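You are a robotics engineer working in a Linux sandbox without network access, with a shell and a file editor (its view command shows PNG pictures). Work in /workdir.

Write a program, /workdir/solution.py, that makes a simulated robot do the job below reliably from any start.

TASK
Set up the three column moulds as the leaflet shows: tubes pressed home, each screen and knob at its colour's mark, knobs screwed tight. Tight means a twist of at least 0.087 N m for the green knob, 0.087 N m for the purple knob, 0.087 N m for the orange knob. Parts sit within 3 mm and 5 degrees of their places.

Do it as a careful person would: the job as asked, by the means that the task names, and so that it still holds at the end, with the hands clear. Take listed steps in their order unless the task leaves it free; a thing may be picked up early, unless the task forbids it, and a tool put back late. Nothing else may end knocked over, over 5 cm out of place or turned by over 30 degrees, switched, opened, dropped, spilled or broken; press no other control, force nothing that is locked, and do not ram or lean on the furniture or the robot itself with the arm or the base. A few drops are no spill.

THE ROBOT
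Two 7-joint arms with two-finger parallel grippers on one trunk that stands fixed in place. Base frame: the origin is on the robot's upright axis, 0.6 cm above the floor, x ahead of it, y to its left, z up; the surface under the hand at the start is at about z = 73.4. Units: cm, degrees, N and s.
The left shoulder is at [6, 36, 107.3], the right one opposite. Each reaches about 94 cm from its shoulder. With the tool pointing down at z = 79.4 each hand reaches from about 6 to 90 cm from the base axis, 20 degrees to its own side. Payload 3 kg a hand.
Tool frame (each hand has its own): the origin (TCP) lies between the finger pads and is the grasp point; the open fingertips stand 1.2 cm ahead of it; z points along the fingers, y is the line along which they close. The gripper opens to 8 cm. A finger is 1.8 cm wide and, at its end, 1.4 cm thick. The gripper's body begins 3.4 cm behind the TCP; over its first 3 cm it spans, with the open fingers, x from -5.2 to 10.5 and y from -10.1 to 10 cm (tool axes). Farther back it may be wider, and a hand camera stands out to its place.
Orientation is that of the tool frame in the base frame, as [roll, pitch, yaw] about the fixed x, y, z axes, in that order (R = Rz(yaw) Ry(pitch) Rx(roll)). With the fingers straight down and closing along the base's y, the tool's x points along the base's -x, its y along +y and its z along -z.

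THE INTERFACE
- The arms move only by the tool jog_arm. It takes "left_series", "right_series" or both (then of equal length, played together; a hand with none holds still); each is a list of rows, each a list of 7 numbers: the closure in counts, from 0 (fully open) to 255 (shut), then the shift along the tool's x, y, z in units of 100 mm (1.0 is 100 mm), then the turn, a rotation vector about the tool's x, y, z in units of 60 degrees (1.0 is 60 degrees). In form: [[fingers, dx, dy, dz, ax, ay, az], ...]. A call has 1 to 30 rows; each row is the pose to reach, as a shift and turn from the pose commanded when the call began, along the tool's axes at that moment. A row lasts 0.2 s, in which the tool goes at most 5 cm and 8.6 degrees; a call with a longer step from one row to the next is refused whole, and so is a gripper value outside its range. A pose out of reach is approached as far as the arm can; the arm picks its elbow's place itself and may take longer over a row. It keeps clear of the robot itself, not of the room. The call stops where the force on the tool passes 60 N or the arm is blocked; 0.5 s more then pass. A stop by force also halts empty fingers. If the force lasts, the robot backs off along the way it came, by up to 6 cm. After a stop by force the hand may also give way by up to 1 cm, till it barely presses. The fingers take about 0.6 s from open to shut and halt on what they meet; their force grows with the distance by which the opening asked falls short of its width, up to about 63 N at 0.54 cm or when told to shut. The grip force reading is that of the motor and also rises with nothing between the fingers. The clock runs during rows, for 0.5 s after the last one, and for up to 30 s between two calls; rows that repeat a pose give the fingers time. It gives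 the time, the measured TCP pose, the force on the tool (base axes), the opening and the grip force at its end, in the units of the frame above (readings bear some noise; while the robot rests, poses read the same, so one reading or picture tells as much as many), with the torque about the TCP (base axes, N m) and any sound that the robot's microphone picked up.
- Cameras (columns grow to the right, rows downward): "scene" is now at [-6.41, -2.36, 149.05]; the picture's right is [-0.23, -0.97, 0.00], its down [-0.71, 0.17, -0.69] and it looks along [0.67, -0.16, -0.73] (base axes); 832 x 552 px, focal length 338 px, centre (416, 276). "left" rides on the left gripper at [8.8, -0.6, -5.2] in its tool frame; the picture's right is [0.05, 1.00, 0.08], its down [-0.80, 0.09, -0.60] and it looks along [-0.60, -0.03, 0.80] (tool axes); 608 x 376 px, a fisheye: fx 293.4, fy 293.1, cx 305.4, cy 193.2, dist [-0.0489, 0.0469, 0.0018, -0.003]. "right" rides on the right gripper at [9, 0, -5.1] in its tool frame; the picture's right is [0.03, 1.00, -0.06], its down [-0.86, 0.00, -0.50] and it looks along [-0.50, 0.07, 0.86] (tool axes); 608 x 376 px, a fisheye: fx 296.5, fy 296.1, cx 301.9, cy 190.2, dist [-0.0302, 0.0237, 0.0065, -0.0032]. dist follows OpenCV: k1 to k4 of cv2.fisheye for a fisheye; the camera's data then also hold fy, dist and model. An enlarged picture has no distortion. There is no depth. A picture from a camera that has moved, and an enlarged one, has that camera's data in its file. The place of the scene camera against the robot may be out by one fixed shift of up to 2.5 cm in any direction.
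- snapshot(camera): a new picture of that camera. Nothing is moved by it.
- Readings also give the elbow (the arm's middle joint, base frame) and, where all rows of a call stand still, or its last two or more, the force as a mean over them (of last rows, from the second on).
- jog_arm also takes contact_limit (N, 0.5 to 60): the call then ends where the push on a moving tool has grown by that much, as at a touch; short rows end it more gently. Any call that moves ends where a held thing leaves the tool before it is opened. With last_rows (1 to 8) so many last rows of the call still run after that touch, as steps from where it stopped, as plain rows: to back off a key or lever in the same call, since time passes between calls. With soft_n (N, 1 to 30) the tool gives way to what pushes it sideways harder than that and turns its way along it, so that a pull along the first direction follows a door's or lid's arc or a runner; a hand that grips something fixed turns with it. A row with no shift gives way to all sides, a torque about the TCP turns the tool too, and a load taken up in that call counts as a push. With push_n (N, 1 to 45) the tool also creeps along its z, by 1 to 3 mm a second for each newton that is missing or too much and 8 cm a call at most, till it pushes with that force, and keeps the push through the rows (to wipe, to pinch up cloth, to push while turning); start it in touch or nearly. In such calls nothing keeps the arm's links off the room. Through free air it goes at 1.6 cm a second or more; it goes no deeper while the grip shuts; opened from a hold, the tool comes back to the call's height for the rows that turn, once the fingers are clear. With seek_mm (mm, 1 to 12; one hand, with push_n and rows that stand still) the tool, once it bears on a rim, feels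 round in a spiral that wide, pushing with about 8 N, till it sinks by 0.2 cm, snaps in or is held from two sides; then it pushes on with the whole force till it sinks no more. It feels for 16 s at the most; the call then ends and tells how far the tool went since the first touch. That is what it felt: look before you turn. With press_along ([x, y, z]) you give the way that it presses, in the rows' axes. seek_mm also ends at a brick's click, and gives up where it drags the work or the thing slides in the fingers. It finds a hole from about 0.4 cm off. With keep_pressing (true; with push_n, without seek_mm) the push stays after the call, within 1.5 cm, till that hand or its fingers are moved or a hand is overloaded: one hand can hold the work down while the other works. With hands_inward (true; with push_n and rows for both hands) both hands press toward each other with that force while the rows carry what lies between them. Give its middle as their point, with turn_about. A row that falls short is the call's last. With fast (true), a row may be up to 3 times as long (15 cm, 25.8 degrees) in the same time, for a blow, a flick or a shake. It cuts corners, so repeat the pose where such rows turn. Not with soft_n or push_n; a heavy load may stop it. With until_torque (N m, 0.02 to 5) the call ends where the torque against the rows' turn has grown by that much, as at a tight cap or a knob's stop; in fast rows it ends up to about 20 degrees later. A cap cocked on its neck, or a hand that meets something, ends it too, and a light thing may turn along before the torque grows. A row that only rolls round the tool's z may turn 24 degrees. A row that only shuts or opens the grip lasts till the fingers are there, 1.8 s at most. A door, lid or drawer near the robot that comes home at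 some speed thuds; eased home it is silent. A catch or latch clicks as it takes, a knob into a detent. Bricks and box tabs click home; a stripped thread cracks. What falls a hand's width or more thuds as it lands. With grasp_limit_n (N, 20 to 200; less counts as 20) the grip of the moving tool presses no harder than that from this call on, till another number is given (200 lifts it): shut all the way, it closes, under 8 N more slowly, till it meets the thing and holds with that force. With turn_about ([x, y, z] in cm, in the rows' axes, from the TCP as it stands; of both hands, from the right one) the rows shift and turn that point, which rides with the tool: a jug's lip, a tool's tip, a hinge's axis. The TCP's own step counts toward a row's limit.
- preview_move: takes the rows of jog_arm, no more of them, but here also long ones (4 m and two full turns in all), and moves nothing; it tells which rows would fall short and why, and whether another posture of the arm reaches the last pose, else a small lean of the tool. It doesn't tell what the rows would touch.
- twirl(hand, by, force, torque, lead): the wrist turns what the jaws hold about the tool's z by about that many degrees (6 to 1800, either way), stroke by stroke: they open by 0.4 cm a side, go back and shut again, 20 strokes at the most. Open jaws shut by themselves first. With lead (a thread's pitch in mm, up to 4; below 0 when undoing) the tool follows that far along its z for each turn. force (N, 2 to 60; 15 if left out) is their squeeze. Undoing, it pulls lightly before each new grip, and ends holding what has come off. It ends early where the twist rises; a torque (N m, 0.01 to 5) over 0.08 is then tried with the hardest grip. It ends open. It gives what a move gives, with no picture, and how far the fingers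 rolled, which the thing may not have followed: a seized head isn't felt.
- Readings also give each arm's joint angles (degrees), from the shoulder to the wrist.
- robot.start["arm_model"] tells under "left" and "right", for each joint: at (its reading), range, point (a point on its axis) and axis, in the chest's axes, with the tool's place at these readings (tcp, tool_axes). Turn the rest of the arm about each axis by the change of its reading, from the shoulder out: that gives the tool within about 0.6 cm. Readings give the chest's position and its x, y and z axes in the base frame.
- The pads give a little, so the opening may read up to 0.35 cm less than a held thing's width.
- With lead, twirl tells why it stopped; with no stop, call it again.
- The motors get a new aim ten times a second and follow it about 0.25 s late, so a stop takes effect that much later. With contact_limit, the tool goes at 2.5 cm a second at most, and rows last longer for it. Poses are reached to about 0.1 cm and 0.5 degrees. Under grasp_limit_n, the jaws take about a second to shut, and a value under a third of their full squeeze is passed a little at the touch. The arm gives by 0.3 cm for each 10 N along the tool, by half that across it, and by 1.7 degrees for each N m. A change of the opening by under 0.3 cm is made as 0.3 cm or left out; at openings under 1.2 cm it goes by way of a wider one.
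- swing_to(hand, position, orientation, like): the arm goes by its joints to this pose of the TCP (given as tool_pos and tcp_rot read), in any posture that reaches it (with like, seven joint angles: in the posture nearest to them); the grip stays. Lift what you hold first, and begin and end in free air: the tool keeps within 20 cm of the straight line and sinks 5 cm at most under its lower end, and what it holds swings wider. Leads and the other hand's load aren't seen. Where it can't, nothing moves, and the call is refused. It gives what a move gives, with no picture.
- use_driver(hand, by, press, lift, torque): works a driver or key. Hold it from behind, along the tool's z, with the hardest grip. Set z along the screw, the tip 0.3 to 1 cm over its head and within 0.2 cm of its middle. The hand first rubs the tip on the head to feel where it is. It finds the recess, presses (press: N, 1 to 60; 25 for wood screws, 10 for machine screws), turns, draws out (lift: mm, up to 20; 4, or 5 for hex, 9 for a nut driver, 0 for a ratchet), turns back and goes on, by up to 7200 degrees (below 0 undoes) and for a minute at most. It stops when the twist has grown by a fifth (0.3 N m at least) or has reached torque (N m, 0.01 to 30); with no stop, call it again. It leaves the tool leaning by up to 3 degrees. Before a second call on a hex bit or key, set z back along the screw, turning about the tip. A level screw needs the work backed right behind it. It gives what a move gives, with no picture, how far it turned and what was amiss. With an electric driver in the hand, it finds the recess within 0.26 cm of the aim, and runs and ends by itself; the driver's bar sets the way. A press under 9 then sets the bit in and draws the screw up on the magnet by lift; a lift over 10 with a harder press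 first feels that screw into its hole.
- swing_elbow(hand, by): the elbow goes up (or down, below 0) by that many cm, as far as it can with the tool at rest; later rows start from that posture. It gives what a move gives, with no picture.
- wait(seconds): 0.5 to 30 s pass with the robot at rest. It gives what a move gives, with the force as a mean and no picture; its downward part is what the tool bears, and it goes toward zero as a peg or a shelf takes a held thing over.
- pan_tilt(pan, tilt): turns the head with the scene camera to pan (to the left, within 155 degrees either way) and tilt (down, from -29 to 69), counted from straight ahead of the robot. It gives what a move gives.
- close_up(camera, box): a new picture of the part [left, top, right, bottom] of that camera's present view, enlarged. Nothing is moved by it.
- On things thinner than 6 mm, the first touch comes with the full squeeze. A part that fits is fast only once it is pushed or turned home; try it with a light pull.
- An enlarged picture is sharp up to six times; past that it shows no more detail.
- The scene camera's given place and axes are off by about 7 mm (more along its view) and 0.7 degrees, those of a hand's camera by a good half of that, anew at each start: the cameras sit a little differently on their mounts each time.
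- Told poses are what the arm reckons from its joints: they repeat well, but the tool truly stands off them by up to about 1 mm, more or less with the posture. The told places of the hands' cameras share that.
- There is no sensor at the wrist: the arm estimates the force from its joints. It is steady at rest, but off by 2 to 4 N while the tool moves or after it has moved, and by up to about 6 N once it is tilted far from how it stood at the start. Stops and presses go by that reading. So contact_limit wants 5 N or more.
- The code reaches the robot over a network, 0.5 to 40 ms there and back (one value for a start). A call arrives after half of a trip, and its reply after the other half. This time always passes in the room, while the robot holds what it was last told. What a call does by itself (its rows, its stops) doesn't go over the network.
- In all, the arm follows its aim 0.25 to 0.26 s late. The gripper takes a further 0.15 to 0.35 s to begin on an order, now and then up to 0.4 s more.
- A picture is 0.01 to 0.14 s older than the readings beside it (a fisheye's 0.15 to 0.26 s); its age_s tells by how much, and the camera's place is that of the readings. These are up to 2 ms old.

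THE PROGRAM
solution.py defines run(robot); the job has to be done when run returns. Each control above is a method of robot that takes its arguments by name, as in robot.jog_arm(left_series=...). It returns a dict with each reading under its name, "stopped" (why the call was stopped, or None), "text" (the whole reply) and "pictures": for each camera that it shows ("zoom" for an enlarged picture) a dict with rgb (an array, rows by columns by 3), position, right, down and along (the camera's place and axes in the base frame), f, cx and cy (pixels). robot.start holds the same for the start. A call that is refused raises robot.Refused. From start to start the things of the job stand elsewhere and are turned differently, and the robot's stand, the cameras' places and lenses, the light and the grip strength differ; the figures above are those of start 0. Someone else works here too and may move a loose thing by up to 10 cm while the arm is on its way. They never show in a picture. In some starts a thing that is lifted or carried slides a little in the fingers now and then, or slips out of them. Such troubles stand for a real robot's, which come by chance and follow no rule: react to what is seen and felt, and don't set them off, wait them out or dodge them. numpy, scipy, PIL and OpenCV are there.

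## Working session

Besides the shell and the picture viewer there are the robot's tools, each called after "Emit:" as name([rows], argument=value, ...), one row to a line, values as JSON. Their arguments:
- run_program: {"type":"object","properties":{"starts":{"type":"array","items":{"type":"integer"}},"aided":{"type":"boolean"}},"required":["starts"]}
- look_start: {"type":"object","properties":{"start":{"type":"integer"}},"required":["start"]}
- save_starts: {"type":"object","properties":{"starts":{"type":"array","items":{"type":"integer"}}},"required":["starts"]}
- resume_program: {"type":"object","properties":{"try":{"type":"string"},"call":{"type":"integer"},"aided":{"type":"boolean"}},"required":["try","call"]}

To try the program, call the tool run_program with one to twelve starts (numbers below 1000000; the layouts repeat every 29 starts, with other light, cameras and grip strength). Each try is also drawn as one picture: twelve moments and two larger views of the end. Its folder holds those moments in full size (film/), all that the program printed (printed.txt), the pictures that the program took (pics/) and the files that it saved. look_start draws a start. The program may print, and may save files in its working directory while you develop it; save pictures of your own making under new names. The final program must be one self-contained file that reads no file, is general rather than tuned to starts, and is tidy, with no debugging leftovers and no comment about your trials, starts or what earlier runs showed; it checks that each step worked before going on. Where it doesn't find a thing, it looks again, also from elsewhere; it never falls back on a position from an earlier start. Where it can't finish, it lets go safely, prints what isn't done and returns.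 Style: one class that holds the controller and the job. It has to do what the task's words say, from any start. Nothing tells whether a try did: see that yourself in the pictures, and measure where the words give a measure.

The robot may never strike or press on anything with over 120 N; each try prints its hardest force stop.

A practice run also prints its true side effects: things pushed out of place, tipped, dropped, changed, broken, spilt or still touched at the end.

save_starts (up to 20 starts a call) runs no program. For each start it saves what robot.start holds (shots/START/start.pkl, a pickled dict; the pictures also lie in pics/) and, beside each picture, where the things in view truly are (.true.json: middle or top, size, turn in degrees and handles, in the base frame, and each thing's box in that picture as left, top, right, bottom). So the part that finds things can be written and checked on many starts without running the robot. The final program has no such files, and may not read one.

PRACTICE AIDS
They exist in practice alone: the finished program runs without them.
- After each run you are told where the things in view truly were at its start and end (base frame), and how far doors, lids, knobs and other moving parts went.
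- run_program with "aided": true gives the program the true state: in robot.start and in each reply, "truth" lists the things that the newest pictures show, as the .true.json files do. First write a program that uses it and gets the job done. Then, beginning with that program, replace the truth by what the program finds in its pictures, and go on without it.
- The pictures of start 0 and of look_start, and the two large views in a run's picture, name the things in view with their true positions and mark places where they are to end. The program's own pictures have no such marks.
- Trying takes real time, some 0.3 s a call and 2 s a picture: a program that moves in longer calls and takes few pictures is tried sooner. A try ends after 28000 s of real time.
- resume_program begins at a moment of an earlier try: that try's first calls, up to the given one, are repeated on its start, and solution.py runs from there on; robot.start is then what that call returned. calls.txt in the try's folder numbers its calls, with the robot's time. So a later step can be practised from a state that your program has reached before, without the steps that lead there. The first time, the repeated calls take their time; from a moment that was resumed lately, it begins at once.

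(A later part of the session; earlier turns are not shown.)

```bash
cd /workdir && cat src/b_vision.py
```

```text
def told_pose(picture):
    pose = frame(picture["position"])
    pose[:3, :3] = Rotation.from_matrix(np.array([picture[k] for k in ("right", "down", "along")]).T).as_matrix()
    return pose


def picture_box(lens, pose, points):
    """The part of a camera's plain picture that takes in the points, as [left, top, right, bottom]."""
    local = (points - pose[:3, 3]) @ pose[:3, :3]
    off_axis = np.radians(angle_between(local, UP))
    radius = off_axis * np.polyval([*lens["dist"][::-1], 1], off_axis ** 2) if "dist" in lens else np.tan(off_axis)
    pixels = (lens["cx"], lens["cy"]) + lens["f"] * radius[:, None] * unit(local[:, :2])
    size = np.array(np.shape(lens["rgb"])[1::-1])
    low = np.clip(pixels.min(0) - 3, 0, size - 30)
    return np.r_[low, np.clip(pixels.max(0) + 3, low + 30, size)].round().astype(int).tolist()


def make_view(picture, correction):
    """An enlarged picture with its corrected camera pose and its colour gradients."""
    rgb = np.asarray(picture["rgb"], np.float32)
    tone = cv2.GaussianBlur(np.log(rgb + 25), (0, 0), 1.0)
    gx, gy = (cv2.Sobel(tone, cv2.CV_32F, *order, scale=1 / 8) for order in ((1, 0), (0, 1)))
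    grain = max(float(np.percentile(np.sqrt((gx ** 2 + gy ** 2).sum(2)), 30)), 0.0015)
    told = told_pose(picture)
    return Record(told=told, pose=told @ correction, f=picture["f"], rgb=rgb, gx=gx, gy=gy, grain=grain,
                  centre=np.array([picture["cx"], picture["cy"]]) - 0.5, fields={}, blockers=[])


def project(view, points, camera=None):
    camera = view.pose if camera is None else camera
    local = (points - camera[:3, 3]) @ camera[:3, :3]
    return view.centre + view.f * local[..., :2] / np.maximum(local[..., 2:], 0.1)


def in_picture(view, pixels):
    return ((pixels > 3) & (pixels < np.array(view.rgb.shape[1::-1]) - 4)).all(-1)


def sample(image, pixels):
    flat = pixels.reshape(-1, 2)
    padded = np.zeros((-(-len(flat) // 1024) * 1024, 2), np.float32)
    padded[:len(flat)] = np.clip(flat, -9, 9999)
    values = cv2.remap(image, padded.reshape(-1, 1024, 2), None, cv2.INTER_LINEAR)
    return values.reshape(len(padded), -1)[:len(flat)].reshape(*pixels.shape[:-1], -1)


def tone_at(view, points):
    """The typical log colour at these points."""
    return np.log(np.median(sample(view.rgb, project(view, points)), axis=0) + 8)


def hue_match(tone, colour):
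    """1 for a strong colour of just that hue, about 0 for a grey."""
    tint = tone - tone.mean()
    return tint @ HUES[colour] / max(np.linalg.norm(tint), 0.3)


def hidden(points, eye, solids):
    """Which points the solids of a round thing hide from the eye, all in that thing's frame."""
    ray = unit(eye - points)
    rise = np.where(abs(ray[:, 2]) < 1e-6, 1e-6, ray[:, 2])
    nearest = -(points[:, :2] * ray[:, :2]).sum(1) / ((ray[:, :2] ** 2).sum(1) + 1e-12)
    result = np.zeros(len(points), bool)
    for inner, outer, low, high in solids:
        a, b = (low + 0.02 - points[:, 2]) / rise, (high - 0.02 - points[:, 2]) / rise
        enter, leave = np.maximum(np.minimum(a, b), 0), np.maximum(a, b)
        first, last, least = (np.linalg.norm(points[:, :2] + t[:, None] * ray[:, :2], axis=1)
                              for t in (enter, leave, np.clip(nearest, enter, leave)))
        result |= (leave > enter) & (least < outer - 0.02) & (np.maximum(first, last) > inner + 0.02)
    return result


def outline(shape, eye, step):
    """Points on the edges of a shape that an eye in its frame can see, and the edges' directions there."""
    points, tangents = [], []
    facing, distance = np.arctan2(eye[1], eye[0]), np.hypot(eye[0], eye[1])
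    for radius, height in shape.rims:
        points.append(circle(radius, height, max(6, int(2 * np.pi * max(radius, 0.6) / step)), facing))
        tangents.append(np.cross(UP, points[-1]) / radius)
    for (radius, low, high), side in itertools.product(shape.walls, (-1, 1)):
        if distance > 1.05 * radius:
            angle = facing + side * np.arccos(radius / distance)
            heights = np.linspace(low, high, int((high - low) / step) + 3)[1:-1]
            points.append(grid([radius * np.cos(angle)], [radius * np.sin(angle)], heights))
            tangents.append(np.tile(UP, (len(heights), 1)))
    points, tangents = np.vstack(points), np.vstack(tangents)
    seen = ~hidden(points, eye, shape.solids)
    return points[seen], tangents[seen]


def visible_outline(view, camera, shape, pose, step):
    """The outline without what lies outside the picture or behind the view's blockers."""
    points, tangents = outline(shape, apply(np.linalg.inv(pose), camera[:3, 3]), step)
    seen = in_picture(view, project(view, apply(pose, points), camera))
    for blocker, solids in view.blockers:
        inverse = np.linalg.inv(blocker)
        seen &= ~hidden(apply(inverse @ pose, points), apply(inverse, camera[:3, 3]), solids)
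    return points[seen], tangents[seen], (seen.mean(), seen.sum() * step)


def pixels_and_normals(view, points, tangents, camera=None):
    pixels = project(view, points, camera)
    along = unit(project(view, points + 0.02 * tangents, camera) - pixels)
    return pixels, along[..., ::-1] * (-1, 1)


def edge_field(view, blur):
    """At each pixel, the doubled direction of the edge nearby, as long as that edge is distinct."""
    blur = max(0.6, round(blur * 2) / 2)
    if blur not in view.fields:
        xx, yy, xy = (cv2.GaussianBlur((a * b).sum(2), (0, 0), blur)
                      for a, b in ((view.gx, view.gx), (view.gy, view.gy), (view.gx, view.gy)))
        view.fields[blur] = np.dstack([xx - yy, 2 * xy]) / (xx + yy + (2.5 * view.grain) ** 2)[..., None]
    return view.fields[blur]


def match(view, shape, poses, step):
    """How well the picture's edges agree with the shape at each of many poses, which lie a step apart."""
    local = (np.linalg.inv(view.pose) @ poses).astype(np.float32)
    eyes = -np.einsum("nji,nj->ni", local[:, :3, :3], local[:, :3, 3])
    eye = np.array([np.median(np.hypot(eyes[:, 0], eyes[:, 1])), 0, np.median(eyes[:, 2])])
    points, tangents = (a.T.astype(np.float32) for a in outline(shape, eye, shape.radius / 4))
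    facing = frame(turn=np.outer(np.degrees(np.arctan2(eyes[:, 1], eyes[:, 0])), UP))
    local = local @ facing.astype(np.float32)
    field = edge_field(view, 0.35 * step * view.f / np.linalg.norm(eye))
    scores = []
    for some in np.array_split(local, len(local) // 1000 + 1):
        turn = some[:, :3, :3].reshape(-1, 3)
        at = (turn @ points).reshape(len(some), 3, -1) + some[:, :3, 3:]
        along = (turn @ tangents).reshape(at.shape)
        flat = at[:, :2] / np.maximum(at[:, 2:], 0.1)
        dx, dy = (along[:, k] - flat[:, k] * along[:, 2] for k in (0, 1))
        seen = sample(field, np.swapaxes(flat, 1, 2) * view.f + view.centre.astype(np.float32))
        agreement = (seen[..., 0] * (dy * dy - dx * dx) - seen[..., 1] * 2 * dx * dy) / (dx * dx + dy * dy + 1e-9)
        scores.append(agreement.mean(1))
    return np.concatenate(scores)


def peaks(scores, poses, count, apart):
    """The best-scoring poses that lie apart from each other."""
    scores, best = scores.copy(), []
    while len(best) < count and scores.max() > 0.15:
        best.append(poses[scores.argmax()])
        scores[np.linalg.norm(poses[:, :3, 3] - best[-1][:3, 3], axis=1) < apart] = 0
    return best


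def edges_near(view, pixels, normals, width):
    """Offsets along each normal at which the picture has an edge of that direction, and their strengths."""
    offsets = span(width + 1, 0.5)
    at = pixels[:, None] + offsets[:, None] * normals[:, None]
    gx, gy = sample(view.gx, at), sample(view.gy, at)
    nx, ny = normals[:, 0, None, None], normals[:, 1, None, None]
    strength = np.linalg.norm(gx * nx + gy * ny, axis=2) / view.grain
    skew = np.linalg.norm(gx * ny - gy * nx, axis=2)[:, 2:-2] / view.grain
    before, here, after = strength[:, :-4], strength[:, 2:-2], strength[:, 4:]
    is_edge = (here >= strength[:, 1:-3]) & (here > strength[:, 3:-1]) & (here > 2.5) & (here > 2 * skew)
    fine = np.clip(0.5 * (before - after) / np.minimum(before - 2 * here + after, -1e-9), -0.5, 0.5)
    return np.where(is_edge, offsets[2:-2] + fine, 1e4), np.clip(here, 1, 30)


def fit(sightings, spread, widths=(0.25, 0.15, 0.1, 0.06)):
    """Adjusts values, expected within `spread` of zero, till outlines lie on the pictures' edges.

    sightings(values) lists (view, camera pose, shape, pose). Gives the values and, for each sighting,
    the share of its visible outline that lies on an edge, and the share and length that are visible.
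    """
    values, prior = np.zeros(len(spread)), np.diag(1 / np.square(spread))
    for width in widths:
        nudged = [sightings(values + 1e-4 * row) for row in np.eye(len(values))]
        terms, visible = {}, []
        for k, (view, camera, shape, pose) in enumerate(sightings(values)):
            points, tangents, share = visible_outline(view, camera, shape, pose, shape.radius / 16)
            visible.append(share)
            if len(points) < 8:
                continue
            pixels, normals = pixels_and_normals(view, apply(pose, points), tangents @ pose[:3, :3].T, camera)
            cm = np.maximum((apply(pose, points) - camera[:3, 3]) @ camera[:3, 2], 3)[:, None] / view.f
            offsets, strengths = edges_near(view, pixels, normals, max(2.0, width / np.median(cm)))
            slopes = np.stack([((project(view, apply(other[k][3], points), other[k][1]) - pixels) * normals).sum(1)
                               for other in nudged], 1) / 1e-4
            terms[k] = (slopes * cm, offsets * cm, 2 * np.log(strengths), np.maximum(width / 2.5, 0.8 * cm))
        change, support = np.zeros(len(values)), np.zeros(len(visible))
        for _ in range(6):
            normal, pull = prior.copy(), -prior @ (values + change)
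            for k, (slopes, offsets, merit, scale) in terms.items():
                misses = offsets - (slopes @ change)[:, None]
                miss = np.take_along_axis(misses, ((misses / scale) ** 2 - merit).argmin(1)[:, None], 1)
                weighted = slopes / (1 + (miss / scale) ** 2) ** 2 / 0.06 ** 2
                normal += weighted.T @ slopes
                pull += weighted.T @ miss[:, 0]
                support[k] = np.mean(abs(miss) < 1.5 * scale)
            change += np.linalg.solve(normal, pull)
        values += change
    return values, support, np.array(visible)


def fit_pose(view, shape, pose, spread, pivot=None):
    """Refines a pose by shifts and turns along the axes of a pivot frame (by default, the base axes).

    The camera may truly be a little nearer or farther than it is thought to be.
    """
    pivot = frame(pose[:3, 3]) if pivot is None else pivot
    relative, ray = np.linalg.inv(pivot) @ pose, unit(apply(pose, shape.height / 2 * UP) - view.pose[:3, 3])

    def moved(values):
        return pivot @ frame(values[:3], values[3:6]) @ relative

    values, support, visible = fit(lambda v: [(view, frame(v[6] * ray) @ view.pose, shape, moved(v))],
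                                   np.maximum([*spread, 0.1], 1e-3))
    return Record(pose=moved(values), support=support[0], visible=visible[0, 0], length=visible[0, 1])


def locate(view, shape, pose, spread, pivot=None):
    """Finds a thing that is expected within about twice the spread of a pose."""
    pivot = frame(pose[:3, 3]) if pivot is None else pivot
    steps = grid(*(span(2 * value, step) for value, step in zip(spread, (0.15, 0.15, 0.15, 2, 2, 2))))
    poses = pivot @ frame(steps[:, :3], steps[:, 3:]) @ np.linalg.inv(pivot) @ pose
    found = [fit_pose(view, shape, start, spread, pivot)
             for start in [pose] + peaks(match(view, shape, poses, 0.15), poses, 3, 0.3)]
    best = max(found, key=lambda sighting: sighting.support)
    return best if best.support > found[0].support + 0.05 else found[0]


def colour_of(view, shape, pose):
    tone = tone_at(view, apply(pose, circle(*shape.paint)))
    colour = max(HUES, key=lambda name: hue_match(tone, name))
    return colour if hue_match(tone, colour) > 0.55 else None


def fallen_poses(kind, size):
    """The ways that a part lies on the table other than upright: on its side, by heading, or upside down."""
    shape = scaled_shape(kind, size)
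    if kind == "screen":
        lying = frame(shape.radius * UP, (0, 90 + np.degrees(np.arctan((shape.radius - 0.3) / shape.height)), 0))
    else:
        lying = frame((-shape.height / 2, 0, shape.radius), (0, 90, 0))
    headings = np.arange(0, {"tube": 180, "guide": 0}.get(kind, 360), 7.5)
    poses = [frame(turn=heading * UP) @ lying for heading in headings]
    return poses + ([] if kind in ("tube", "screen") else [frame(shape.height * UP, (180, 0, 0))])


def table_spread(pose, shift):
    """How far a part that rests on a level surface may be from where it is thought to be."""
    return (shift, shift, 0.03, 0, 0, 0 if abs(pose[2, 2]) > 0.9 else 4)


def find_parts(view, kind, size, spots, rests, step):
    """Sightings of parts of one kind that rest in one of the given ways at one of the spots."""
    shape, sightings = scaled_shape(kind, size), []
    places = frame(spots)
    scores = np.array([match(view, shape, places @ rest, step) for rest in rests])
    for pose in peaks(scores.max(0), places @ np.array(rests)[scores.argmax(0)], 8, 1.5):
        found = fit_pose(view, shape, pose, table_spread(pose, 0.4))
        found.kind, found.colour = kind, colour_of(view, shape, found.pose) if kind in COLOURED else None
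        if is_convincing(found) and found.visible > 0.7 and (found.colour or kind not in COLOURED):
            sightings.append(found)
    return sightings


def is_convincing(sighting):
    return sighting.support > (0.48 if sighting.kind == "tube" else 0.58)


def axis_of(part, size):
    return apply(part.pose, np.outer(np.linspace(0, SHAPES[part.kind]["height"] * size, 9), UP))


def overlaps(part, others, size):
    axis = cKDTree(axis_of(part, size))
    return any(axis.query(axis_of(other, size))[0].min() < max(STEPS[part.kind].width, STEPS[other.kind].width, 2) / 2
               for other in others)


def ring_poses(x, y, z, heading, size):
    """The three seats of a base plate, from left to right, scaled to the kit's size."""
    plate = frame((x, y, z), heading * UP) @ np.diag([size, size, size, 1])
    return plate @ frame(grid([0], [PLATE.spacing, 0, -PLATE.spacing], [0]))


def find_plate(view, middle, half, size):
    """Position and heading of the row of three rings as this view shows it, or None."""
    poses = frame(middle + grid(span(half[0], 0.25), span(half[1], 0.25), [0]))
    eye, guesses, best = view.pose[:3, 3], [], (0.68, None)
    for scale in (0.94, 1.0, 1.06):
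        spots = [pose[:3, 3] for pose in peaks(match(view, scaled_shape("ring", scale * size), poses, 0.3), poses, 9, 3)]
        for left, right in itertools.permutations(spots, 2):
            centre, (dx, dy, _) = (left + right) / 2, left - right
            looks = np.hypot(dx, dy) / (2 * PLATE.spacing * size)
            if dy > 0 and abs(looks - 1) < 0.15 and min(np.linalg.norm(spots - centre, axis=1)) < 1:
                guesses.append(np.r_[eye + (centre - eye) / looks, np.degrees(np.arctan2(-dx, dy))])
    for guess in guesses:
        values, support, _ = fit(lambda v: [(view, view.pose, scaled_shape("ring", 1), pose)
                                            for pose in ring_poses(*(guess + v), size)],
                                 (2, 2, 2, 3), (0.4, 0.25, 0.15, 0.1))
        if support.mean() > best[0] and support.min() > 0.5:
            best = (support.mean(), guess + values)
    return best[1]


def calibrate(seen, guess):
    """Fits the plate (x, y, z, heading, size) and the error of each camera's told pose to views of the rings.

    seen lists (camera, view, ring poses as that view alone shows them).
    """
    cameras = sorted({camera for camera, _, _ in seen})
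    spread = np.concatenate([(3, 3, 3, 5, 0.1)] + [(1.6, 1.6, 2.2, 0.7, 0.7, 0.7) if camera == "scene"
                                                   else (0.5, 0.5, 1.0, 0.4, 0.4, 0.4) for camera in cameras])

    def unpack(values):
        return ring_poses(*(guess + values[:5])), {
            camera: frame(*error) for camera, error in zip(cameras, values[5:].reshape(-1, 2, 3))}

    def misses(values):
        rings, errors = unpack(values)
        top = [SHAPES["ring"]["height"] * UP]
        return np.concatenate([values / spread] + [
            (project(view, apply(rings, top), view.told @ errors[camera]) - project(view, apply(alone, top))).ravel()
            / view.f * np.linalg.norm(view.pose[:3, 3] - guess[:3]) / 0.04 for camera, view, alone in seen])

    def sightings(values):
        rings, errors = unpack(rough + values)
        return [(view, view.told @ errors[camera], scaled_shape("ring", 1), ring)
                for camera, view, _ in seen for ring in rings]

    rough = least_squares(misses, np.zeros(len(spread))).x
    best = rough + fit(sightings, spread, (0.2, 0.15, 0.1))[0]
    return guess + best[:5], unpack(best)[1]


def map_table(view, height, silhouettes):
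    """Points of bare table, and points that cover whatever stands on it besides the given outlines.

    Along each bearing from the camera, a long stretch that is not of the table's colour is a standing thing.
    """
    eye = view.pose[:3, 3]
    bearings, ranges = np.radians(np.arange(-52, 36, 0.5)), np.arange(45, 190, 0.5)
    outward = np.c_[np.cos(bearings), np.sin(bearings), 0 * bearings]
    points = np.r_[eye[:2], height] + outward[:, None] * ranges[:, None]
    pixels = project(view, points)
    covered = np.zeros(view.rgb.shape[:2], np.float32)
    for corners in silhouettes:
        cv2.fillConvexPoly(covered, cv2.convexHull(np.int32(project(view, corners))), 1)
    known = sample(cv2.dilate(covered, np.ones((9, 9))), pixels)[..., 0] > 0
    tone = np.log(sample(cv2.GaussianBlur(view.rgb, (0, 0), 1.5), pixels) + 8)
    tone -= np.median(tone[in_work_area(points, -12) & ~known], axis=0)
    light = tone.mean(-1)
    foreign = ((np.linalg.norm(tone - light[..., None], axis=-1) > 0.13) | (light > 0.25) | (light < -0.7)) & ~known
    standing = cv2.morphologyEx(cv2.morphologyEx(np.uint8(foreign), cv2.MORPH_CLOSE, np.ones((3, 7))),
                                cv2.MORPH_OPEN, np.ones((5, 17))) > 0
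    walls = [np.zeros((0, 3))]
    for k in range(0, len(bearings), 2):
        feet = np.flatnonzero(standing[k, 1:] & ~standing[k, :-1] & (points[k, 1:, 0] > np.mean(WORK_AREA.x)))
        if len(feet):
            far = feet[0] + np.argmin(np.r_[standing[k, feet[0] + 1:], False])
            rise = np.arange(0, min((eye[2] - height) * (1 - ranges[feet[0]] / ranges[far]), 29), 2.0)
            walls.append(points[k, feet[0]] + np.outer(rise, UP + 0.27 * outward[k]))
    patches = cv2.connectedComponents(cv2.erode(np.uint8(~foreign & (light > -0.35) | known), np.ones((17, 25))))[1]
    bare = (patches == 1 + np.bincount(patches.ravel(), minlength=2)[1:].argmax()) & in_work_area(points)
    return points[::4, ::6][bare[::4, ::6]], np.vstack(walls)


def in_work_area(points, margin=0.0):
    low, high = np.transpose([WORK_AREA.x, WORK_AREA.y])
    return ((points[..., :2] > low - margin) & (points[..., :2] < high + margin)).all(-1)
```

```bash
cd /workdir && cat src/c_plan.py
```

```text
def read_arm(start, hand):
    """The lengths of an arm and the range of its last joint."""
    model = start["arm_model"][hand]
    points, axis = np.array(model["point"]), np.array(model["tool_axes"][2])
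    shoulder, elbow, wrist = points[0], points[3], points[4]
    return Record(shoulder=start["chest position"] + shoulder @ np.array(start["chest axes"]),
                  side=np.sign(shoulder[1]), roll=np.array(model["range"][6]),
                  upper=np.linalg.norm(elbow - shoulder), fore=np.linalg.norm(wrist - elbow),
                  hand=(model["tcp"] - wrist) @ axis, offset=np.linalg.norm(np.cross(model["tcp"] - wrist, axis)),
                  crank=np.arccos(abs(unit(wrist - elbow) @ model["axis"][4])))


def posture(arm, tools):
    """The elbow-up posture for each tool pose: balls that enclose the forearm, and what is left of its ranges."""
    axis = tools[:, :3, 2]
    knuckle = tools[:, :3, 3] - arm.hand * axis
    heading, above = unit((knuckle - arm.shoulder) * (1, 1, 0)), UP
    for _ in range(4):
        across = unit(np.cross(axis, np.cross(heading + 0.3 * above, axis)))
        wrist = knuckle - arm.offset * across
        reach = np.linalg.norm(wrist - arm.shoulder, axis=1)
        line = unit(wrist - arm.shoulder)
        above = unit(UP - line * line[:, 2:])
        bend = np.arccos(np.clip((arm.fore ** 2 + reach ** 2 - arm.upper ** 2) / (2 * arm.fore * reach), -1, 1))
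        heading = line * np.cos(bend + arm.crank)[:, None] - above * np.sin(bend + arm.crank)[:, None]
    hinge = np.cross(across, axis)
    twist = angle_between(hinge, np.cross(above, line))
    flex = angle_between(heading, axis) * np.sign((heading * across).sum(1))
    roll = arm.side * np.degrees(np.arctan2(-(tools[:, :3, 0] * hinge).sum(1), -(tools[:, :3, 0] * across).sum(1)))
    roll = wrapped(roll - arm.roll.mean())
    stretch = arm.fore + arm.upper - reach
    slack = np.min([stretch - 0.5, reach - 30, (flex + 12 - twist / 2) / 8, (150 - flex) / 8,
                    (85 - twist) / 25, (np.ptp(arm.roll) / 2 - 12 - abs(roll)) / 8], axis=0)
    balls = [knuckle + step * axis for step in (-3, 3, 8)] + [wrist - step * heading for step in (0, 7, 14, 21, 28)]
    balls += [wrist - step * heading - 7.5 * arm.side * hinge for step in (2, 9, 16)]
    return Record(slack=slack, stretch=stretch, roll=-arm.side * roll, balls=np.stack(balls, 1))


def within_reach(arm, tools):
    """The tool poses, drawn in where they would straighten the arm, since a straight elbow may lock."""
    lack = np.maximum(0.12 - posture(arm, tools).stretch, 0)
    return frame(lack[:, None] * unit(arm.shoulder - tools[:, :3, 3])) @ tools


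def pointing(position, azimuth, lean):
    """A tool pose with the fingers down, leaning toward the azimuth; the camera is on the opposite side."""
    return frame(position, np.multiply.outer(azimuth, UP)) @ frame(turn=np.multiply.outer(180.0 - lean, (0, 1, 0)))


def surface(kind, size):
    """Points that cover a part closely enough to keep the hand off it."""
    shape = scaled_shape(kind, size)
    rings = list(shape.rims) + [(radius, height) for radius, low, high in shape.walls
                                for height in np.arange(low + 1.5, high, 1.5)]
    return np.vstack([circle(radius, height, 12 if radius > 1 else 4) for radius, height in rings])


def finger_boxes(gap):
    return [((-0.9, low, back), (0.9, low + thickness, front))
            for thickness, back, front in ((1.8, -0.8, 1.2), (2.7, -3.4, -0.8))
            for low in (gap / 2, -gap / 2 - thickness)]


def part_boxes(kind, size):
    """Boxes in a part's own frame that enclose it."""
    shape = scaled_shape(kind, size)
    sections = [(shape.radius, 2.0), (0.3, shape.height)] if kind == "screen" else [(shape.radius, shape.height)]
    return [((-radius, -radius, 0), (radius, radius, height)) for radius, height in sections]


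def box_distance(poses, boxes, points):
    """For each pose, how far the boxes in its frame stay from the nearest of the points."""
    boxes = np.asarray(boxes, np.float32)
    nearest = np.full(len(poses), 9.0)
    for k in np.array_split(np.arange(len(poses)), len(poses) // 48 + 1):
        offsets = (points - poses[k, None, :3, 3]).astype(np.float32)
        near = ((offsets ** 2).sum(2) < (np.linalg.norm(abs(boxes).max((0, 1))) + 3) ** 2).any(0)
        x, y, z = np.einsum("npj,nji->inp", offsets[:, near], poses[k, :3, :3].astype(np.float32), optimize=True)
        for (cx, cy, cz), (hx, hy, hz) in zip(boxes.mean(1), np.ptp(boxes, axis=1) / 2):
            outside = np.maximum(np.maximum(abs(x - cx) - hx, abs(y - cy) - hy), abs(z - cz) - hz)
            nearest[k] = np.minimum(nearest[k], outside.min(1, initial=9.0))
    return nearest


def lowest(poses, boxes):
    corners = np.vstack([grid(*np.transpose(box)) for box in boxes])
    return (poses[:, 2, :3] @ corners.T).min(1) + poses[:, 2, 3]


def room(arm, tools, gap, obstacles, table):
    """What is left at each tool pose of the arm's ranges and of the margins to the obstacles; below 0 is too little."""
    stance, fingers = posture(arm, tools), finger_boxes(gap)
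    left = np.min([stance.slack, lowest(tools, HAND_BOXES) - table - 0.7, 50 * (lowest(tools, fingers) - table - 0.15),
                   stance.balls[..., 2].min(1) - table - ARM_RADIUS - 1], axis=0)
    k = left > -0.5
    if k.any():
        balls = cKDTree(obstacles).query(stance.balls[k], distance_upper_bound=12)[0].min(1)
        left[k] = np.min([left[k], balls - ARM_RADIUS - 1.5, box_distance(tools[k], HAND_BOXES, obstacles) - 1.0,
                          2 * (box_distance(tools[k], fingers, obstacles) - 0.4)], axis=0)
    left[~k] -= 5
    return left


def grasps_for(kind, size):
    """The (height, lean) of each grasp at which the part stays clear of the gripper's body."""
    grasps = grid(np.array(STEPS[kind].grips) * size, sorted({sign * lean for lean in LEANS for sign in (-1, 1)}))
    tools = pointing(np.outer(grasps[:, 0], UP), 0 * grasps[:, 0], grasps[:, 1])
    return grasps[box_distance(tools, HAND_BOXES, surface(kind, size)) > 0.3]


def stances(arm, pose, grasps, rises, gap, obstacles, table, steepest, picking=False):
    """Tool poses for a part at a pose, by grasp and by azimuth round its axis, with the room and cost of each."""
    x, y, _ = (pose[:3, 3] - arm.shoulder) @ pose[:3, :3]
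    azimuths = np.arange(0, 360, AZIMUTH_STEP) + (np.degrees(np.arctan2(y, x)) if abs(pose[2, 2]) > 0.9 else 0)
    height, lean = np.repeat(grasps, len(azimuths), axis=0).T
    tools = pose @ pointing(np.outer(height, UP), np.tile(azimuths, len(grasps)), lean)
    # Near the end of the arm's reach or near the table, the tips of the pads take the part.
    if picking:
        inward = unit(np.cross(tools[:, :3, 1], np.cross((arm.shoulder - pose[:3, 3]) * (1, 1, 0), tools[:, :3, 1])))
        tools[:, :3, 3] += inward * (np.clip(1.3 - posture(arm, tools).stretch, 0, 0.65) * (abs(lean) > 25))[:, None]
    tools[:, 2, 3] += np.clip(table + 0.3 - lowest(tools, finger_boxes(gap)), 0, 0.6)
    tilt, least = angle_between(tools[:, :3, 2], -UP), -SQUEEZE if picking else 0
    left = np.where((tilt < steepest) & (abs(tools[:, 2, 1]) < 0.15), 9.0, -9.0)
    for rise in rises:
        k = left > least
        if k.any():
            left[k] = np.minimum(left[k], room(arm, raised(tools[k], rise), gap, obstacles, table))
    cost = tilt / 12 + 1.5 * np.clip(1.5 - left, 0, 2) ** 2 + abs(posture(arm, tools).roll + 30 * arm.side) / 120
    cost = np.where(left > least, cost + 20 * np.maximum(-left, 0), np.inf)
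    shape = (len(grasps), len(azimuths))
    return Record(tools=tools.reshape(*shape, 4, 4), room=left.reshape(shape), cost=cost.reshape(shape))


def straight(start, goal, step):
    """Poses at most a step apart on the straight way between two poses that are turned much alike."""
    shift, turn = goal[:3, 3] - start[:3, 3], turn_of(np.linalg.inv(start) @ goal)
    count = int(max(np.linalg.norm(shift) / step, np.linalg.norm(turn) / 6)) + 1
    share = np.arange(1, count + 1)[:, None] / count
    return frame(share * shift) @ start @ frame(turn=share * turn)


def sweep(arm, start, goal):
    """Like `straight`, for any two poses: the hand rolls the way that its last joint allows."""
    ends = np.array([start, goal])
    leans = np.array([turn_onto(-UP, end[:3, 2]) for end in ends])
    level = frame(turn=-leans) @ ends
    yaw = np.diff(np.degrees(np.arctan2(level[:, 1, 0], level[:, 0, 0])))[0]
    x, y, _ = (ends[:, :3, 3] - arm.shoulder).T
    likely = np.diff(np.degrees(np.arctan2(y, x)) - posture(arm, ends).roll)[0]
    yaw = likely + wrapped(yaw - likely)
    shift = goal[:3, 3] - start[:3, 3]
    count = int(max(np.linalg.norm(shift) / 3.5, (abs(yaw) + np.linalg.norm(leans[1] - leans[0])) / 7)) + 1
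    share = np.arange(1, count + 1)[:, None] / count
    level[0, :3, 3] = 0
    return (frame(start[:3, 3] + share * shift, leans[0] + share * (leans[1] - leans[0]))
            @ frame(turn=share * yaw * UP) @ level[0])


def route(arm, start, goal, gap, obstacles, table, load=None):
    """A short and clear way up, across and down between two tool poses, or None.

    A load, given as (its boxes, its pose in the tool frame), is carried low; an empty hand keeps above all parts.
    """
    def drawn_in(pose, distance):
        return frame(distance * unit((arm.shoulder - pose[:3, 3]) * (1, 1, 0))) @ pose

    ends = np.array([start[:3, 3], goal[:3, 3]])
    floor = ends[:, 2].min() if load or np.ptp(ends[:, :2], axis=0).max() < 2 else table + 20
    detours = grid([0, 12], [0, 12], np.arange(floor, max(table + 40, floor + 1), 2.5))
    at_ends = np.clip(room(arm, np.array([start, goal]), gap, obstacles, table), -SQUEEZE, 0) - 0.02
    best = (-0.7, None)
    for first, last, level in detours[np.argsort(detours @ (1, 1, 2), kind="stable")]:
        leave, arrive = drawn_in(start, first), drawn_in(goal, last)
        over = [raised(pose, max(level - pose[2, 3], 0)) for pose in (leave, arrive)]
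        legs = [(start, leave), (leave, over[0]), over, (over[1], arrive), (arrive, goal)]
        # Each corner is repeated, so that the arm does not cut it.
        path = np.vstack([np.vstack([sweep(arm, *leg) if leg is over else straight(*leg, 2.2), [leg[1]]])
                          for leg in legs if leg is over or not np.allclose(*leg)])
        left = room(arm, path, gap, obstacles, table)
        away = np.linalg.norm(path[:, None, :2, 3] - ends[:, :2], axis=2)
        if load and left.min() > -1:
            k = np.convolve(away.min(1) > 0.1, np.ones(3))[1:-1] > 0
            left[k] = np.minimum(left[k], box_distance(path[k] @ load[1], load[0], obstacles) - 1.0)
        wanted = np.minimum((at_ends + away / 4).min(1), 1.0)
        merit = ((left - wanted) / (1 + np.maximum(wanted, 0))).min()
        if merit > 0:
            return path
        if merit > best[0] + 0.05:
            best = (merit, path)
    return best[1]


def first_roomy(moves):
    """The first move that needs no squeezing in; failing that, the first of all, or None."""
    first = None
    for move in moves:
        if move.room >= 0:
            return move
        first = first or move
    return first


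def next_kind(seat):
    return next((kind for kind in STEPS if kind not in seat.parts), None)


def fits(part, seat):
    return part.colour in (None, seat.colour)
```

```bash
cd /workdir && sed -n 1,370p src/d_job.py
```

```text
class MouldSetter:
    """The controller of both arms, what it knows of the table, and the job."""

    def __init__(self, robot):
        self.robot = robot
        self.state = dict(robot.start)
        self.arms = {hand: read_arm(robot.start, hand) for hand in ("right", "left")}
        self.openings = dict.fromkeys(self.arms, FULL_GAP)
        self.lenses = dict(robot.start["pictures"])
        self.mounts = {hand: np.linalg.inv(self.tool(hand)) @ told_pose(self.lenses[hand]) for hand in self.arms}
        self.corrections = dict.fromkeys(self.lenses, np.eye(4))
        self.table, self.size, self.plate = TABLE_HEIGHT, 0.98, None
        self.fixtures, self.bare = np.zeros((1, 3)), None
        self.seats, self.loose, self.doubted, self.dropped = [], [], [], set()
        self.held, self.snaps = None, 0
        self.chance = np.random.default_rng(0)

    # The job

    def run(self):
        try:
            self.find_seats()
            self.survey()
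            for kind in STEPS:
                self.do_step(kind)
        except Exception as error:
            print(f"Stopped: {error}.")
            import traceback; traceback.print_exc(); self.log('CRASH', traceback.format_exc())  #dev
        self.recover()
        for seat in self.seats:
            missing = [kind for kind in STEPS if kind not in seat.parts]
            if missing:
                print(f"Not done: the {seat.colour} mould lacks its {', '.join(missing)}.")
            elif not seat.tight:
                print(f"Not done: the {seat.colour} knob is not tight.")
        if self.seats and all(seat.tight for seat in self.seats):
            print("All three moulds are set up.")

    def do_step(self, kind):
        """Fits a part of this kind to every mould that is ready for it."""
        at_a_loss = 0
        for _ in range(20):
            ready = [seat for seat in self.seats if next_kind(seat) == kind]
            slack = [seat for seat in self.seats if "knob" in seat.parts and not seat.tight and seat.tries < 3]
            try:
                if slack:
                    self.tighten(slack[0])
                elif ready and at_a_loss < 3:
                    at_a_loss += 1
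                    move = self.choose_move(kind, ready)
                    at_a_loss = 0
                    self.log_move(move)  #dev
                    self.pick(move)
                    self.place(move)
                else:
                    return
            except Setback as setback:
                print(f"Looking again: {setback}.")
                self.log('SETBACK', setback)  #dev
                self.recover()
                self.survey()

    def pick(self, move):
        hand, part = move.hand, move.part
        width = STEPS[part.kind].width * self.size
        self.openings[hand] = self.gap_for(part.kind, picking=True)
        self.travel(hand, raised(move.pick, HOVER))
        self.doubted.append(part)
        found = self.examine(hand, part, table_spread(part.pose, 0.7))
        if not found:
            raise Setback(f"the {part.kind} is not where it was seen")
        grasp = found.pose @ np.linalg.inv(part.pose) @ move.pick
        part.pose = found.pose @ np.linalg.inv(part.pose) @ move.origin
        self.settle(hand, raised(grasp, HOVER - 1))
        if self.feel_toward(hand, grasp) > 0.4:
            raise Setback(f"the fingers met something on the way to the {part.kind}")
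        self.settle(hand, grasp)
        self.set_fingers(hand, 0, grasp_limit_n=45)
        self.log_state(hand, 'gripped %.2f' % width)  #dev
        if abs(self.gap(hand) - width) > 0.35:
            self.dropped.add(part.kind)
            raise Setback(f"the fingers did not close on the {part.kind}")
        self.doubted.pop()
        self.loose = [other for other in self.loose if other is not part]
        self.held = Record(hand=hand, part=part, pose=np.linalg.inv(self.tool(hand)) @ part.pose)
        self.held.pose[1, 3] = 0
        self.follow(hand, straight(self.tool(hand), raised(grasp, HOVER), 1.5))

    def place(self, move):
        hand, part, seat = move.hand, move.part, move.seat
        entry, hover = self.heights_for(part.kind, seat)
        self.travel(hand, raised(move.place, hover))
        snaps = self.snaps
        for attempt in range(4):
            mouth, home = self.aim(move)
            self.settle(hand, raised(mouth, entry + 0.8))
            idle, deep_enough = self.force(hand), home[2, 3] + min(0.6 * entry, 0.6)
            if entry < 3 or self.feel_toward(hand, raised(mouth, entry - 2)) < 0.3:
                self.feel_toward(hand, home, beyond=0.6)
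            self.log_state(hand, 'lowered %.2f' % (self.tool(hand)[2, 3] - home[2, 3]))  #dev
            if attempt and self.tool(hand)[2, 3] > deep_enough:
                self.push(hand, np.zeros((2, 6)), 10, seek_mm=4)
                self.unload(hand, idle)
                self.log_state(hand, 'sought %.2f' % (self.tool(hand)[2, 3] - home[2, 3]))  #dev
            if self.tool(hand)[2, 3] < deep_enough or not seat:
                break
            self.follow(hand, straight(self.tool(hand), raised(mouth, hover), 1.5))
        else:
            raise Setback(f"the {part.kind} did not go into its place")
        if seat and part.kind == "tube":
            self.press_home(hand, idle, snaps)
            seat.pressed = True
        self.release(hand, self.gap_for(part.kind, picking=False))
        found = self.find_fitted(hand, seat) if seat else self.examine(hand, part, table_spread(part.pose, 0.7))
        if not found:
            self.dropped.add(part.kind)
            raise Setback(f"the {part.kind} did not stay where it was put")
        if seat:
            seat.parts[part.kind] = found
        else:
            self.loose.append(found)

    def aim(self, move):
        """Sees how the part sits in the fingers and where it goes: the tool poses in line with mouth and column."""
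        hand, part, seat = move.hand, move.part, move.seat
        tool, shape = self.tool(hand), scaled_shape(part.kind, self.size)
        part.pose = tool @ self.held.pose
        entry = raised(move.goal, self.heights_for(part.kind, seat)[0] - 1)
        view = self.look(hand, np.vstack([self.points_of(part), apply(entry, circle(shape.radius + 0.7, 0))]))
        view.blockers = self.blockers(hand, part)
        found = locate(view, shape, part.pose, (0.3, 0.02, 0.5, 0.3, 4, 0.3), tool)
        self.log_fit('in hand', found, part.pose, tool)  #dev
        if found.support > 0.4:
            part.pose, self.held.pose = found.pose, np.linalg.inv(tool) @ found.pose
        places = [move.goal[:3, 3]] * 2
        if seat:
            ring = Record(kind="ring", pose=frame(seat.position))
            top = list(seat.parts.values())[-1] if seat.parts else ring
            places = [np.r_[self.mouth_of(top, view, hand), move.goal[2, 3]]] * 2
            if part.kind == "guide":
                places[1] = np.r_[self.mouth_of(seat.parts["tube"], view, hand), move.goal[2, 3]]
        upright = frame(turn=turn_onto(part.pose[:3, 2], move.goal[:3, 2])) @ frame(-part.pose[:3, 3]) @ tool
        mouth, home = frame(places) @ upright
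        if seat and part.kind == "guide":
            # The rod would reach the palm first, so the guide is let go just over the tube and slides the rest.
            tip = self.table + (STEPS["guide"].seat + STEPS["guide"].entry) * self.size
            home[2, 3] = max(home[2, 3], tip - PALM + 0.7)
        return mouth, home

    def mouth_of(self, part, view, hand):
        """Where this view shows the middle of the top of a fitted part."""
        view.blockers = self.blockers(hand, part)
        found = locate(view, scaled_shape(part.kind, self.size), part.pose, (0.15, 0.15, 0.01, 0, 0, 0))
        self.log_fit('mouth ' + part.kind, found, part.pose)  #dev
        if found.support < 0.4 or np.linalg.norm(found.pose[:3, 3] - part.pose[:3, 3]) > 0.5:
            return part.pose[:2, 3]
        return (found.pose[:2, 3] + part.pose[:2, 3]) / 2

    def press_home(self, hand, idle, snaps):
        """Pushes the held tube harder step by step till it has snapped in or the push is beyond what any fit needs."""
        self.set_fingers(hand, 0, grasp_limit_n=200)
        for _ in range(22):
            snapped = self.snaps > snaps
            self.jog(hand, np.outer((0.5, 1), np.r_[-5 * ARM_GIVE * self.tool(hand)[2, :3], 0, 0, 0]))
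            self.log_state(hand, 'press')  #dev
            if snapped or self.force(hand) - idle > 49:
                break
        self.unload(hand, idle)

    def tighten(self, seat):
        """Runs a knob down, then turns it under a hard push till it is down and the twist is more than the task asks.

        Only friction keeps the screen from turning along, so the push on the knob sets the twist that it gets.
        """
        seat.tries += 1
        stroke = self.plan_stroke(seat)
        hand, twists = stroke.hand, []
        self.dump(); self.log('stroke', stroke.hand, stroke.angle, stroke.tool[:3, 2])  #dev
        self.openings[hand] = self.gap_for("knob", picking=False)
        self.travel(hand, raised(stroke.tool, HOVER))
        if self.feel_toward(hand, stroke.tool) > 0.4:
            raise self.knob_lost(seat)
        for _ in range(int(360 * THREAD.travel / THREAD.pitch / stroke.angle) + 1):
            idle = self.grip_knob(seat, stroke)
            self.push(hand, self.spin(stroke, stroke.angle), 15)
            self.let_go_of_knob(hand, idle)
            self.jog(hand, self.spin(stroke, -stroke.angle))
        for margin in (1.6, 1.3, 1.15, 1.0):
            twists += [self.firm_stroke(seat, stroke) for _ in range(3)]
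            sunk = self.points_of(seat.parts["knob"])[:, 2].max() - self.feel_top(stroke)
            self.log('TWIST %.3f sunk %.2f' % (np.mean(twists), sunk), np.array(twists))  #dev
            if np.mean(twists) > margin * THREAD.tight and sunk > THREAD.travel / 2:
                seat.tight = True
                print(f"The {seat.colour} knob is tight, with a twist of about {np.mean(twists):.2f} N m.")
                self.rise(hand)
                return
        raise Setback(f"the {seat.colour} knob did not get tight")

    def firm_stroke(self, seat, stroke):
        """Turns a knob under as hard a push as the pads bear; gives the twist, against that of the free way back."""
        hand, idle = stroke.hand, self.grip_knob(seat, stroke)
        pieces, turn, twist = min(stroke.angle // 15, 7), self.spin(stroke, 15), 0
        for turning in [0, 0] + [1] * pieces:
            slid = stroke.tool[2, 3] - self.tool(hand)[2, 3]
            deeper = np.clip(min((43 + idle - self.force(hand)) * 0.7 * ARM_GIVE, 0.8 - slid), -0.1, 0.8)
            self.jog(hand, turning * turn + np.outer((0.5, 1), np.r_[-deeper * stroke.tool[2, :3], 0, 0, 0]))
            self.log_state(hand, 'firm %d slid %.2f' % (turning, slid))  #dev
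            twist += turning * self.twist(hand)
        self.let_go_of_knob(hand, idle)
        for _ in range(pieces):
            self.jog(hand, -turn)
            self.log_state(hand, 'back')  #dev
            twist -= self.twist(hand)
        return twist / pieces

    @staticmethod
    def spin(stroke, angle):
        """Rows that turn the hand clockwise round a knob's axis."""
        axis = -stroke.tool[2, :3].round(6)
        steps = int(abs(angle) / (22 if axis[2] == 1 and abs(angle) > 22 else 8)) + 1
        return np.outer(np.arange(1, steps + 1) / steps * angle, np.r_[0, 0, 0, axis])

    def grip_knob(self, seat, stroke):
        """Grips a knob at the start of a stroke and pushes lightly on it; gives the force read before the push."""
        self.settle(stroke.hand, stroke.tool, 0.12)
        idle = self.force(stroke.hand)
        self.set_fingers(stroke.hand, 0, grasp_limit_n=200)
        self.log_state(stroke.hand, 'regrip')  #dev
        if self.gap(stroke.hand) < 0.8 * STEPS["knob"].width * self.size:
            raise self.knob_lost(seat)
        self.push(stroke.hand, np.zeros((3, 6)), 15)
        return idle

    def let_go_of_knob(self, hand, idle):
        self.unload(hand, idle)
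        self.set_fingers(hand, self.gap_for("knob", picking=False))

    def knob_lost(self, seat):
        del seat.parts["knob"]
        self.dropped.add("knob")
        return Setback(f"the {seat.colour} knob is not where it was put")

    def feel_top(self, stroke):
        """The height of the knob's top, felt with the shut fingertips."""
        hand, corners = stroke.hand, apply(stroke.tool, grid((-0.9, 0.9), [0], [1.2]))
        tip = corners[corners[:, 2] < corners[:, 2].min() + 0.01].mean(0)
        above = frame(stroke.tool[:3, 3] + 1.8 * UP - tip) @ stroke.tool
        self.settle(hand, raised(stroke.tool, above[2, 3] - stroke.tool[2, 3]))
        self.set_fingers(hand, 0)
        self.settle(hand, above)
        idle = self.force(hand)
        self.feel_toward(hand, raised(above, -1.6), beyond=0.8)
        self.push(hand, np.zeros((4, 6)), 10)
        height = self.tool(hand)[2, 3] + tip[2] - stroke.tool[2, 3]
        self.log_state(hand, 'top')  #dev
        self.unload(hand, idle)
        self.settle(hand, raised(stroke.tool, above[2, 3] - stroke.tool[2, 3]))
        self.set_fingers(hand, self.gap_for("knob", picking=False))
        return height

    def recover(self):
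        """Sets down what is held, opens the hands and takes them clear of the table."""
        for action in (self.set_down, self.rise, self.park, self.swing_clear):
            for hand in self.arms:
                try:
                    action(hand)
                except Setback as setback:
                    print(f"While clearing the {hand} hand: {setback}.")

    def set_down(self, hand):
        if self.held and self.held.hand == hand:
            tool, part = self.tool(hand), self.held.part
            part.pose = tool @ self.held.pose
            for spot in self.free_spots(part)[:1]:
                self.travel(hand, frame(spot + HOVER * UP - part.pose[:3, 3]) @ tool)
            self.feel_toward(hand, raised(self.tool(hand), -HOVER), beyond=HOVER)

    def rise(self, hand):
        if not self.is_parked(hand):
            self.unload(hand, 6)
            self.release(hand, min(self.gap(hand) + 1.3, FULL_GAP))

    def swing_clear(self, hand):
        """Parks an arm that is caught in an awkward posture, by way of the posture it started in."""
        if not self.is_parked(hand):
            place = self.tool(hand)[:3, 3]
            place += 12 * unit(self.arms[hand].shoulder - place) + max(self.table + 32 - place[2], 0) * UP
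            self.call("swing_to", hand=hand, position=place.tolist(), orientation=self.state[f"{hand}_tcp_rot"],
                      like=self.robot.start[f"{hand}_joint angles"])
            self.park(hand)

    def release(self, hand, gap):
        if self.held and self.held.hand == hand:
            self.held.part.pose = self.tool(hand) @ self.held.pose
            self.held = None
        self.set_fingers(hand, gap)
        self.follow(hand, straight(self.tool(hand), raised(self.tool(hand), HOVER), 1.5))

    # Planning

    def choose_move(self, kind, seats):
        """The easiest way to fit one part; failing that, to bring it within reach or to clear the way to it.

        Parts that the growing columns are about to shut off are fetched first.
        """
        move = first_roomy(self.fetches([part for part in self.loose if self.gets_shut_off(part, kind)]))
        if move:
            return move
        parts = [part for part in self.loose if part.kind == kind and any(fits(part, seat) for seat in seats)]
        moves = [self.plan_move(part, [(self.home_of(kind, seat), seat) for seat in seats if fits(part, seat)])
                 for part in parts]
        moves = sorted(filter(None, moves), key=lambda one: one.cost)
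        move = first_roomy(itertools.chain(moves, self.fetches(parts)))
        if not move:
            raise Setback(f"there is no clear way to take a {kind}" if parts else f"a {kind} is missing")
        return move

    def gets_shut_off(self, part, kind):
        columns = [apply(self.home_of(kind, seat), surface(kind, self.size)) for seat in self.seats]
        obstacles = np.vstack([self.obstacles(*self.loose)] + columns)
        return all(self.pick_stances(hand, part, part.pose, obstacles).room.max() < 0.4 for hand in self.arms)

    def fetches(self, parts):
        """Moves that stand one of the parts on a free spot, then moves that take a neighbour out of its way."""
        for part, keep_free in itertools.chain([(part, []) for part in parts], *map(self.hindrances, parts)):
            spots = self.free_spots(part, keep_free)
            move = self.plan_move(part, [(frame(spot), None) for spot in spots])
            if not move and part.pose[2, 2] < 0.9:
                on_side = fallen_poses(part.kind, self.size)[:-1:12]
                move = self.plan_move(part, [(frame(spot) @ rest, None) for spot in spots[:2] for rest in on_side])
            if move:
                yield move

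    def hindrances(self, part):
        """The loose parts that stand in the way of this part's best grasp, each with points that mark that way."""
        options = {hand: self.pick_stances(hand, part, part.pose, self.obstacles(*self.loose)) for hand in self.arms}
        hand = min(options, key=lambda name: options[name].cost.min())
        arm, k, gap = self.arms[hand], options[hand].cost.argmin(), self.gap_for(part.kind, picking=True)
        if np.isfinite(options[hand].cost).any():
            tools = raised(options[hand].tools.reshape(-1, 4, 4)[k], np.array([0, HOVER]))
            lane = [*apply(tools[0], circle(9, -8)), *posture(arm, tools).balls[0]]
            needed = min(options[hand].room.flat[k], 0) - 0.01
            for other in self.loose:
                if other is not part and room(arm, tools, gap, self.points_of(other), self.table).min() < needed:
                    yield other, lane

    def pick_stances(self, hand, part, pose, obstacles):
        return stances(self.arms[hand], pose, grasps_for(part.kind, self.size), (0, HOVER),
                       self.gap_for(part.kind, picking=True), obstacles, self.table, 60, picking=True)

    def plan_move(self, part, goals):
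        """The cheapest hand, grasp and goal (pose, seat or None) for a part, or None."""
        grasps, best = grasps_for(part.kind, self.size), None
        makeshift = grasps[:, 0] != grasps[0, 0]
        origins = [part.pose]
        if part.kind == "tube" and abs(part.pose[2, 2]) < 0.9:
            origins.append(part.pose @ frame(SHAPES["tube"]["height"] * self.size * UP, (0, 180, 0)))
        for hand, origin in itertools.product(self.arms, origins):
            picks = self.pick_stances(hand, part, origin, self.obstacles(part))
            picks.cost += self.chance.random(picks.cost.shape) * min(len(self.doubted), 3) * 0.5
            for rank, (goal, seat) in enumerate(goals):
                usable = np.flatnonzero(np.isfinite(picks.cost).any(1) & ~(makeshift & bool(seat)))
                obstacles = self.obstacles(part, *(seat.parts.values() if seat else ()))
                if not len(usable) or box_distance(raised(goal, [0.2]), part_boxes(part.kind, self.size), obstacles) < 0:
                    continue
                places = stances(self.arms[hand], goal, grasps[usable], self.rises_for(part.kind, seat),
                                 self.gap_for(part.kind, picking=False), obstacles, self.table, 26 if seat else 60)
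                costs = picks.cost[usable].min(1) + 1.5 * places.cost.min(1) + 2 * makeshift[usable]
                k = costs.argmin()
                cost = costs[k] + 3 * (hand == "left") + (0 if seat else 0.5 * rank)
```

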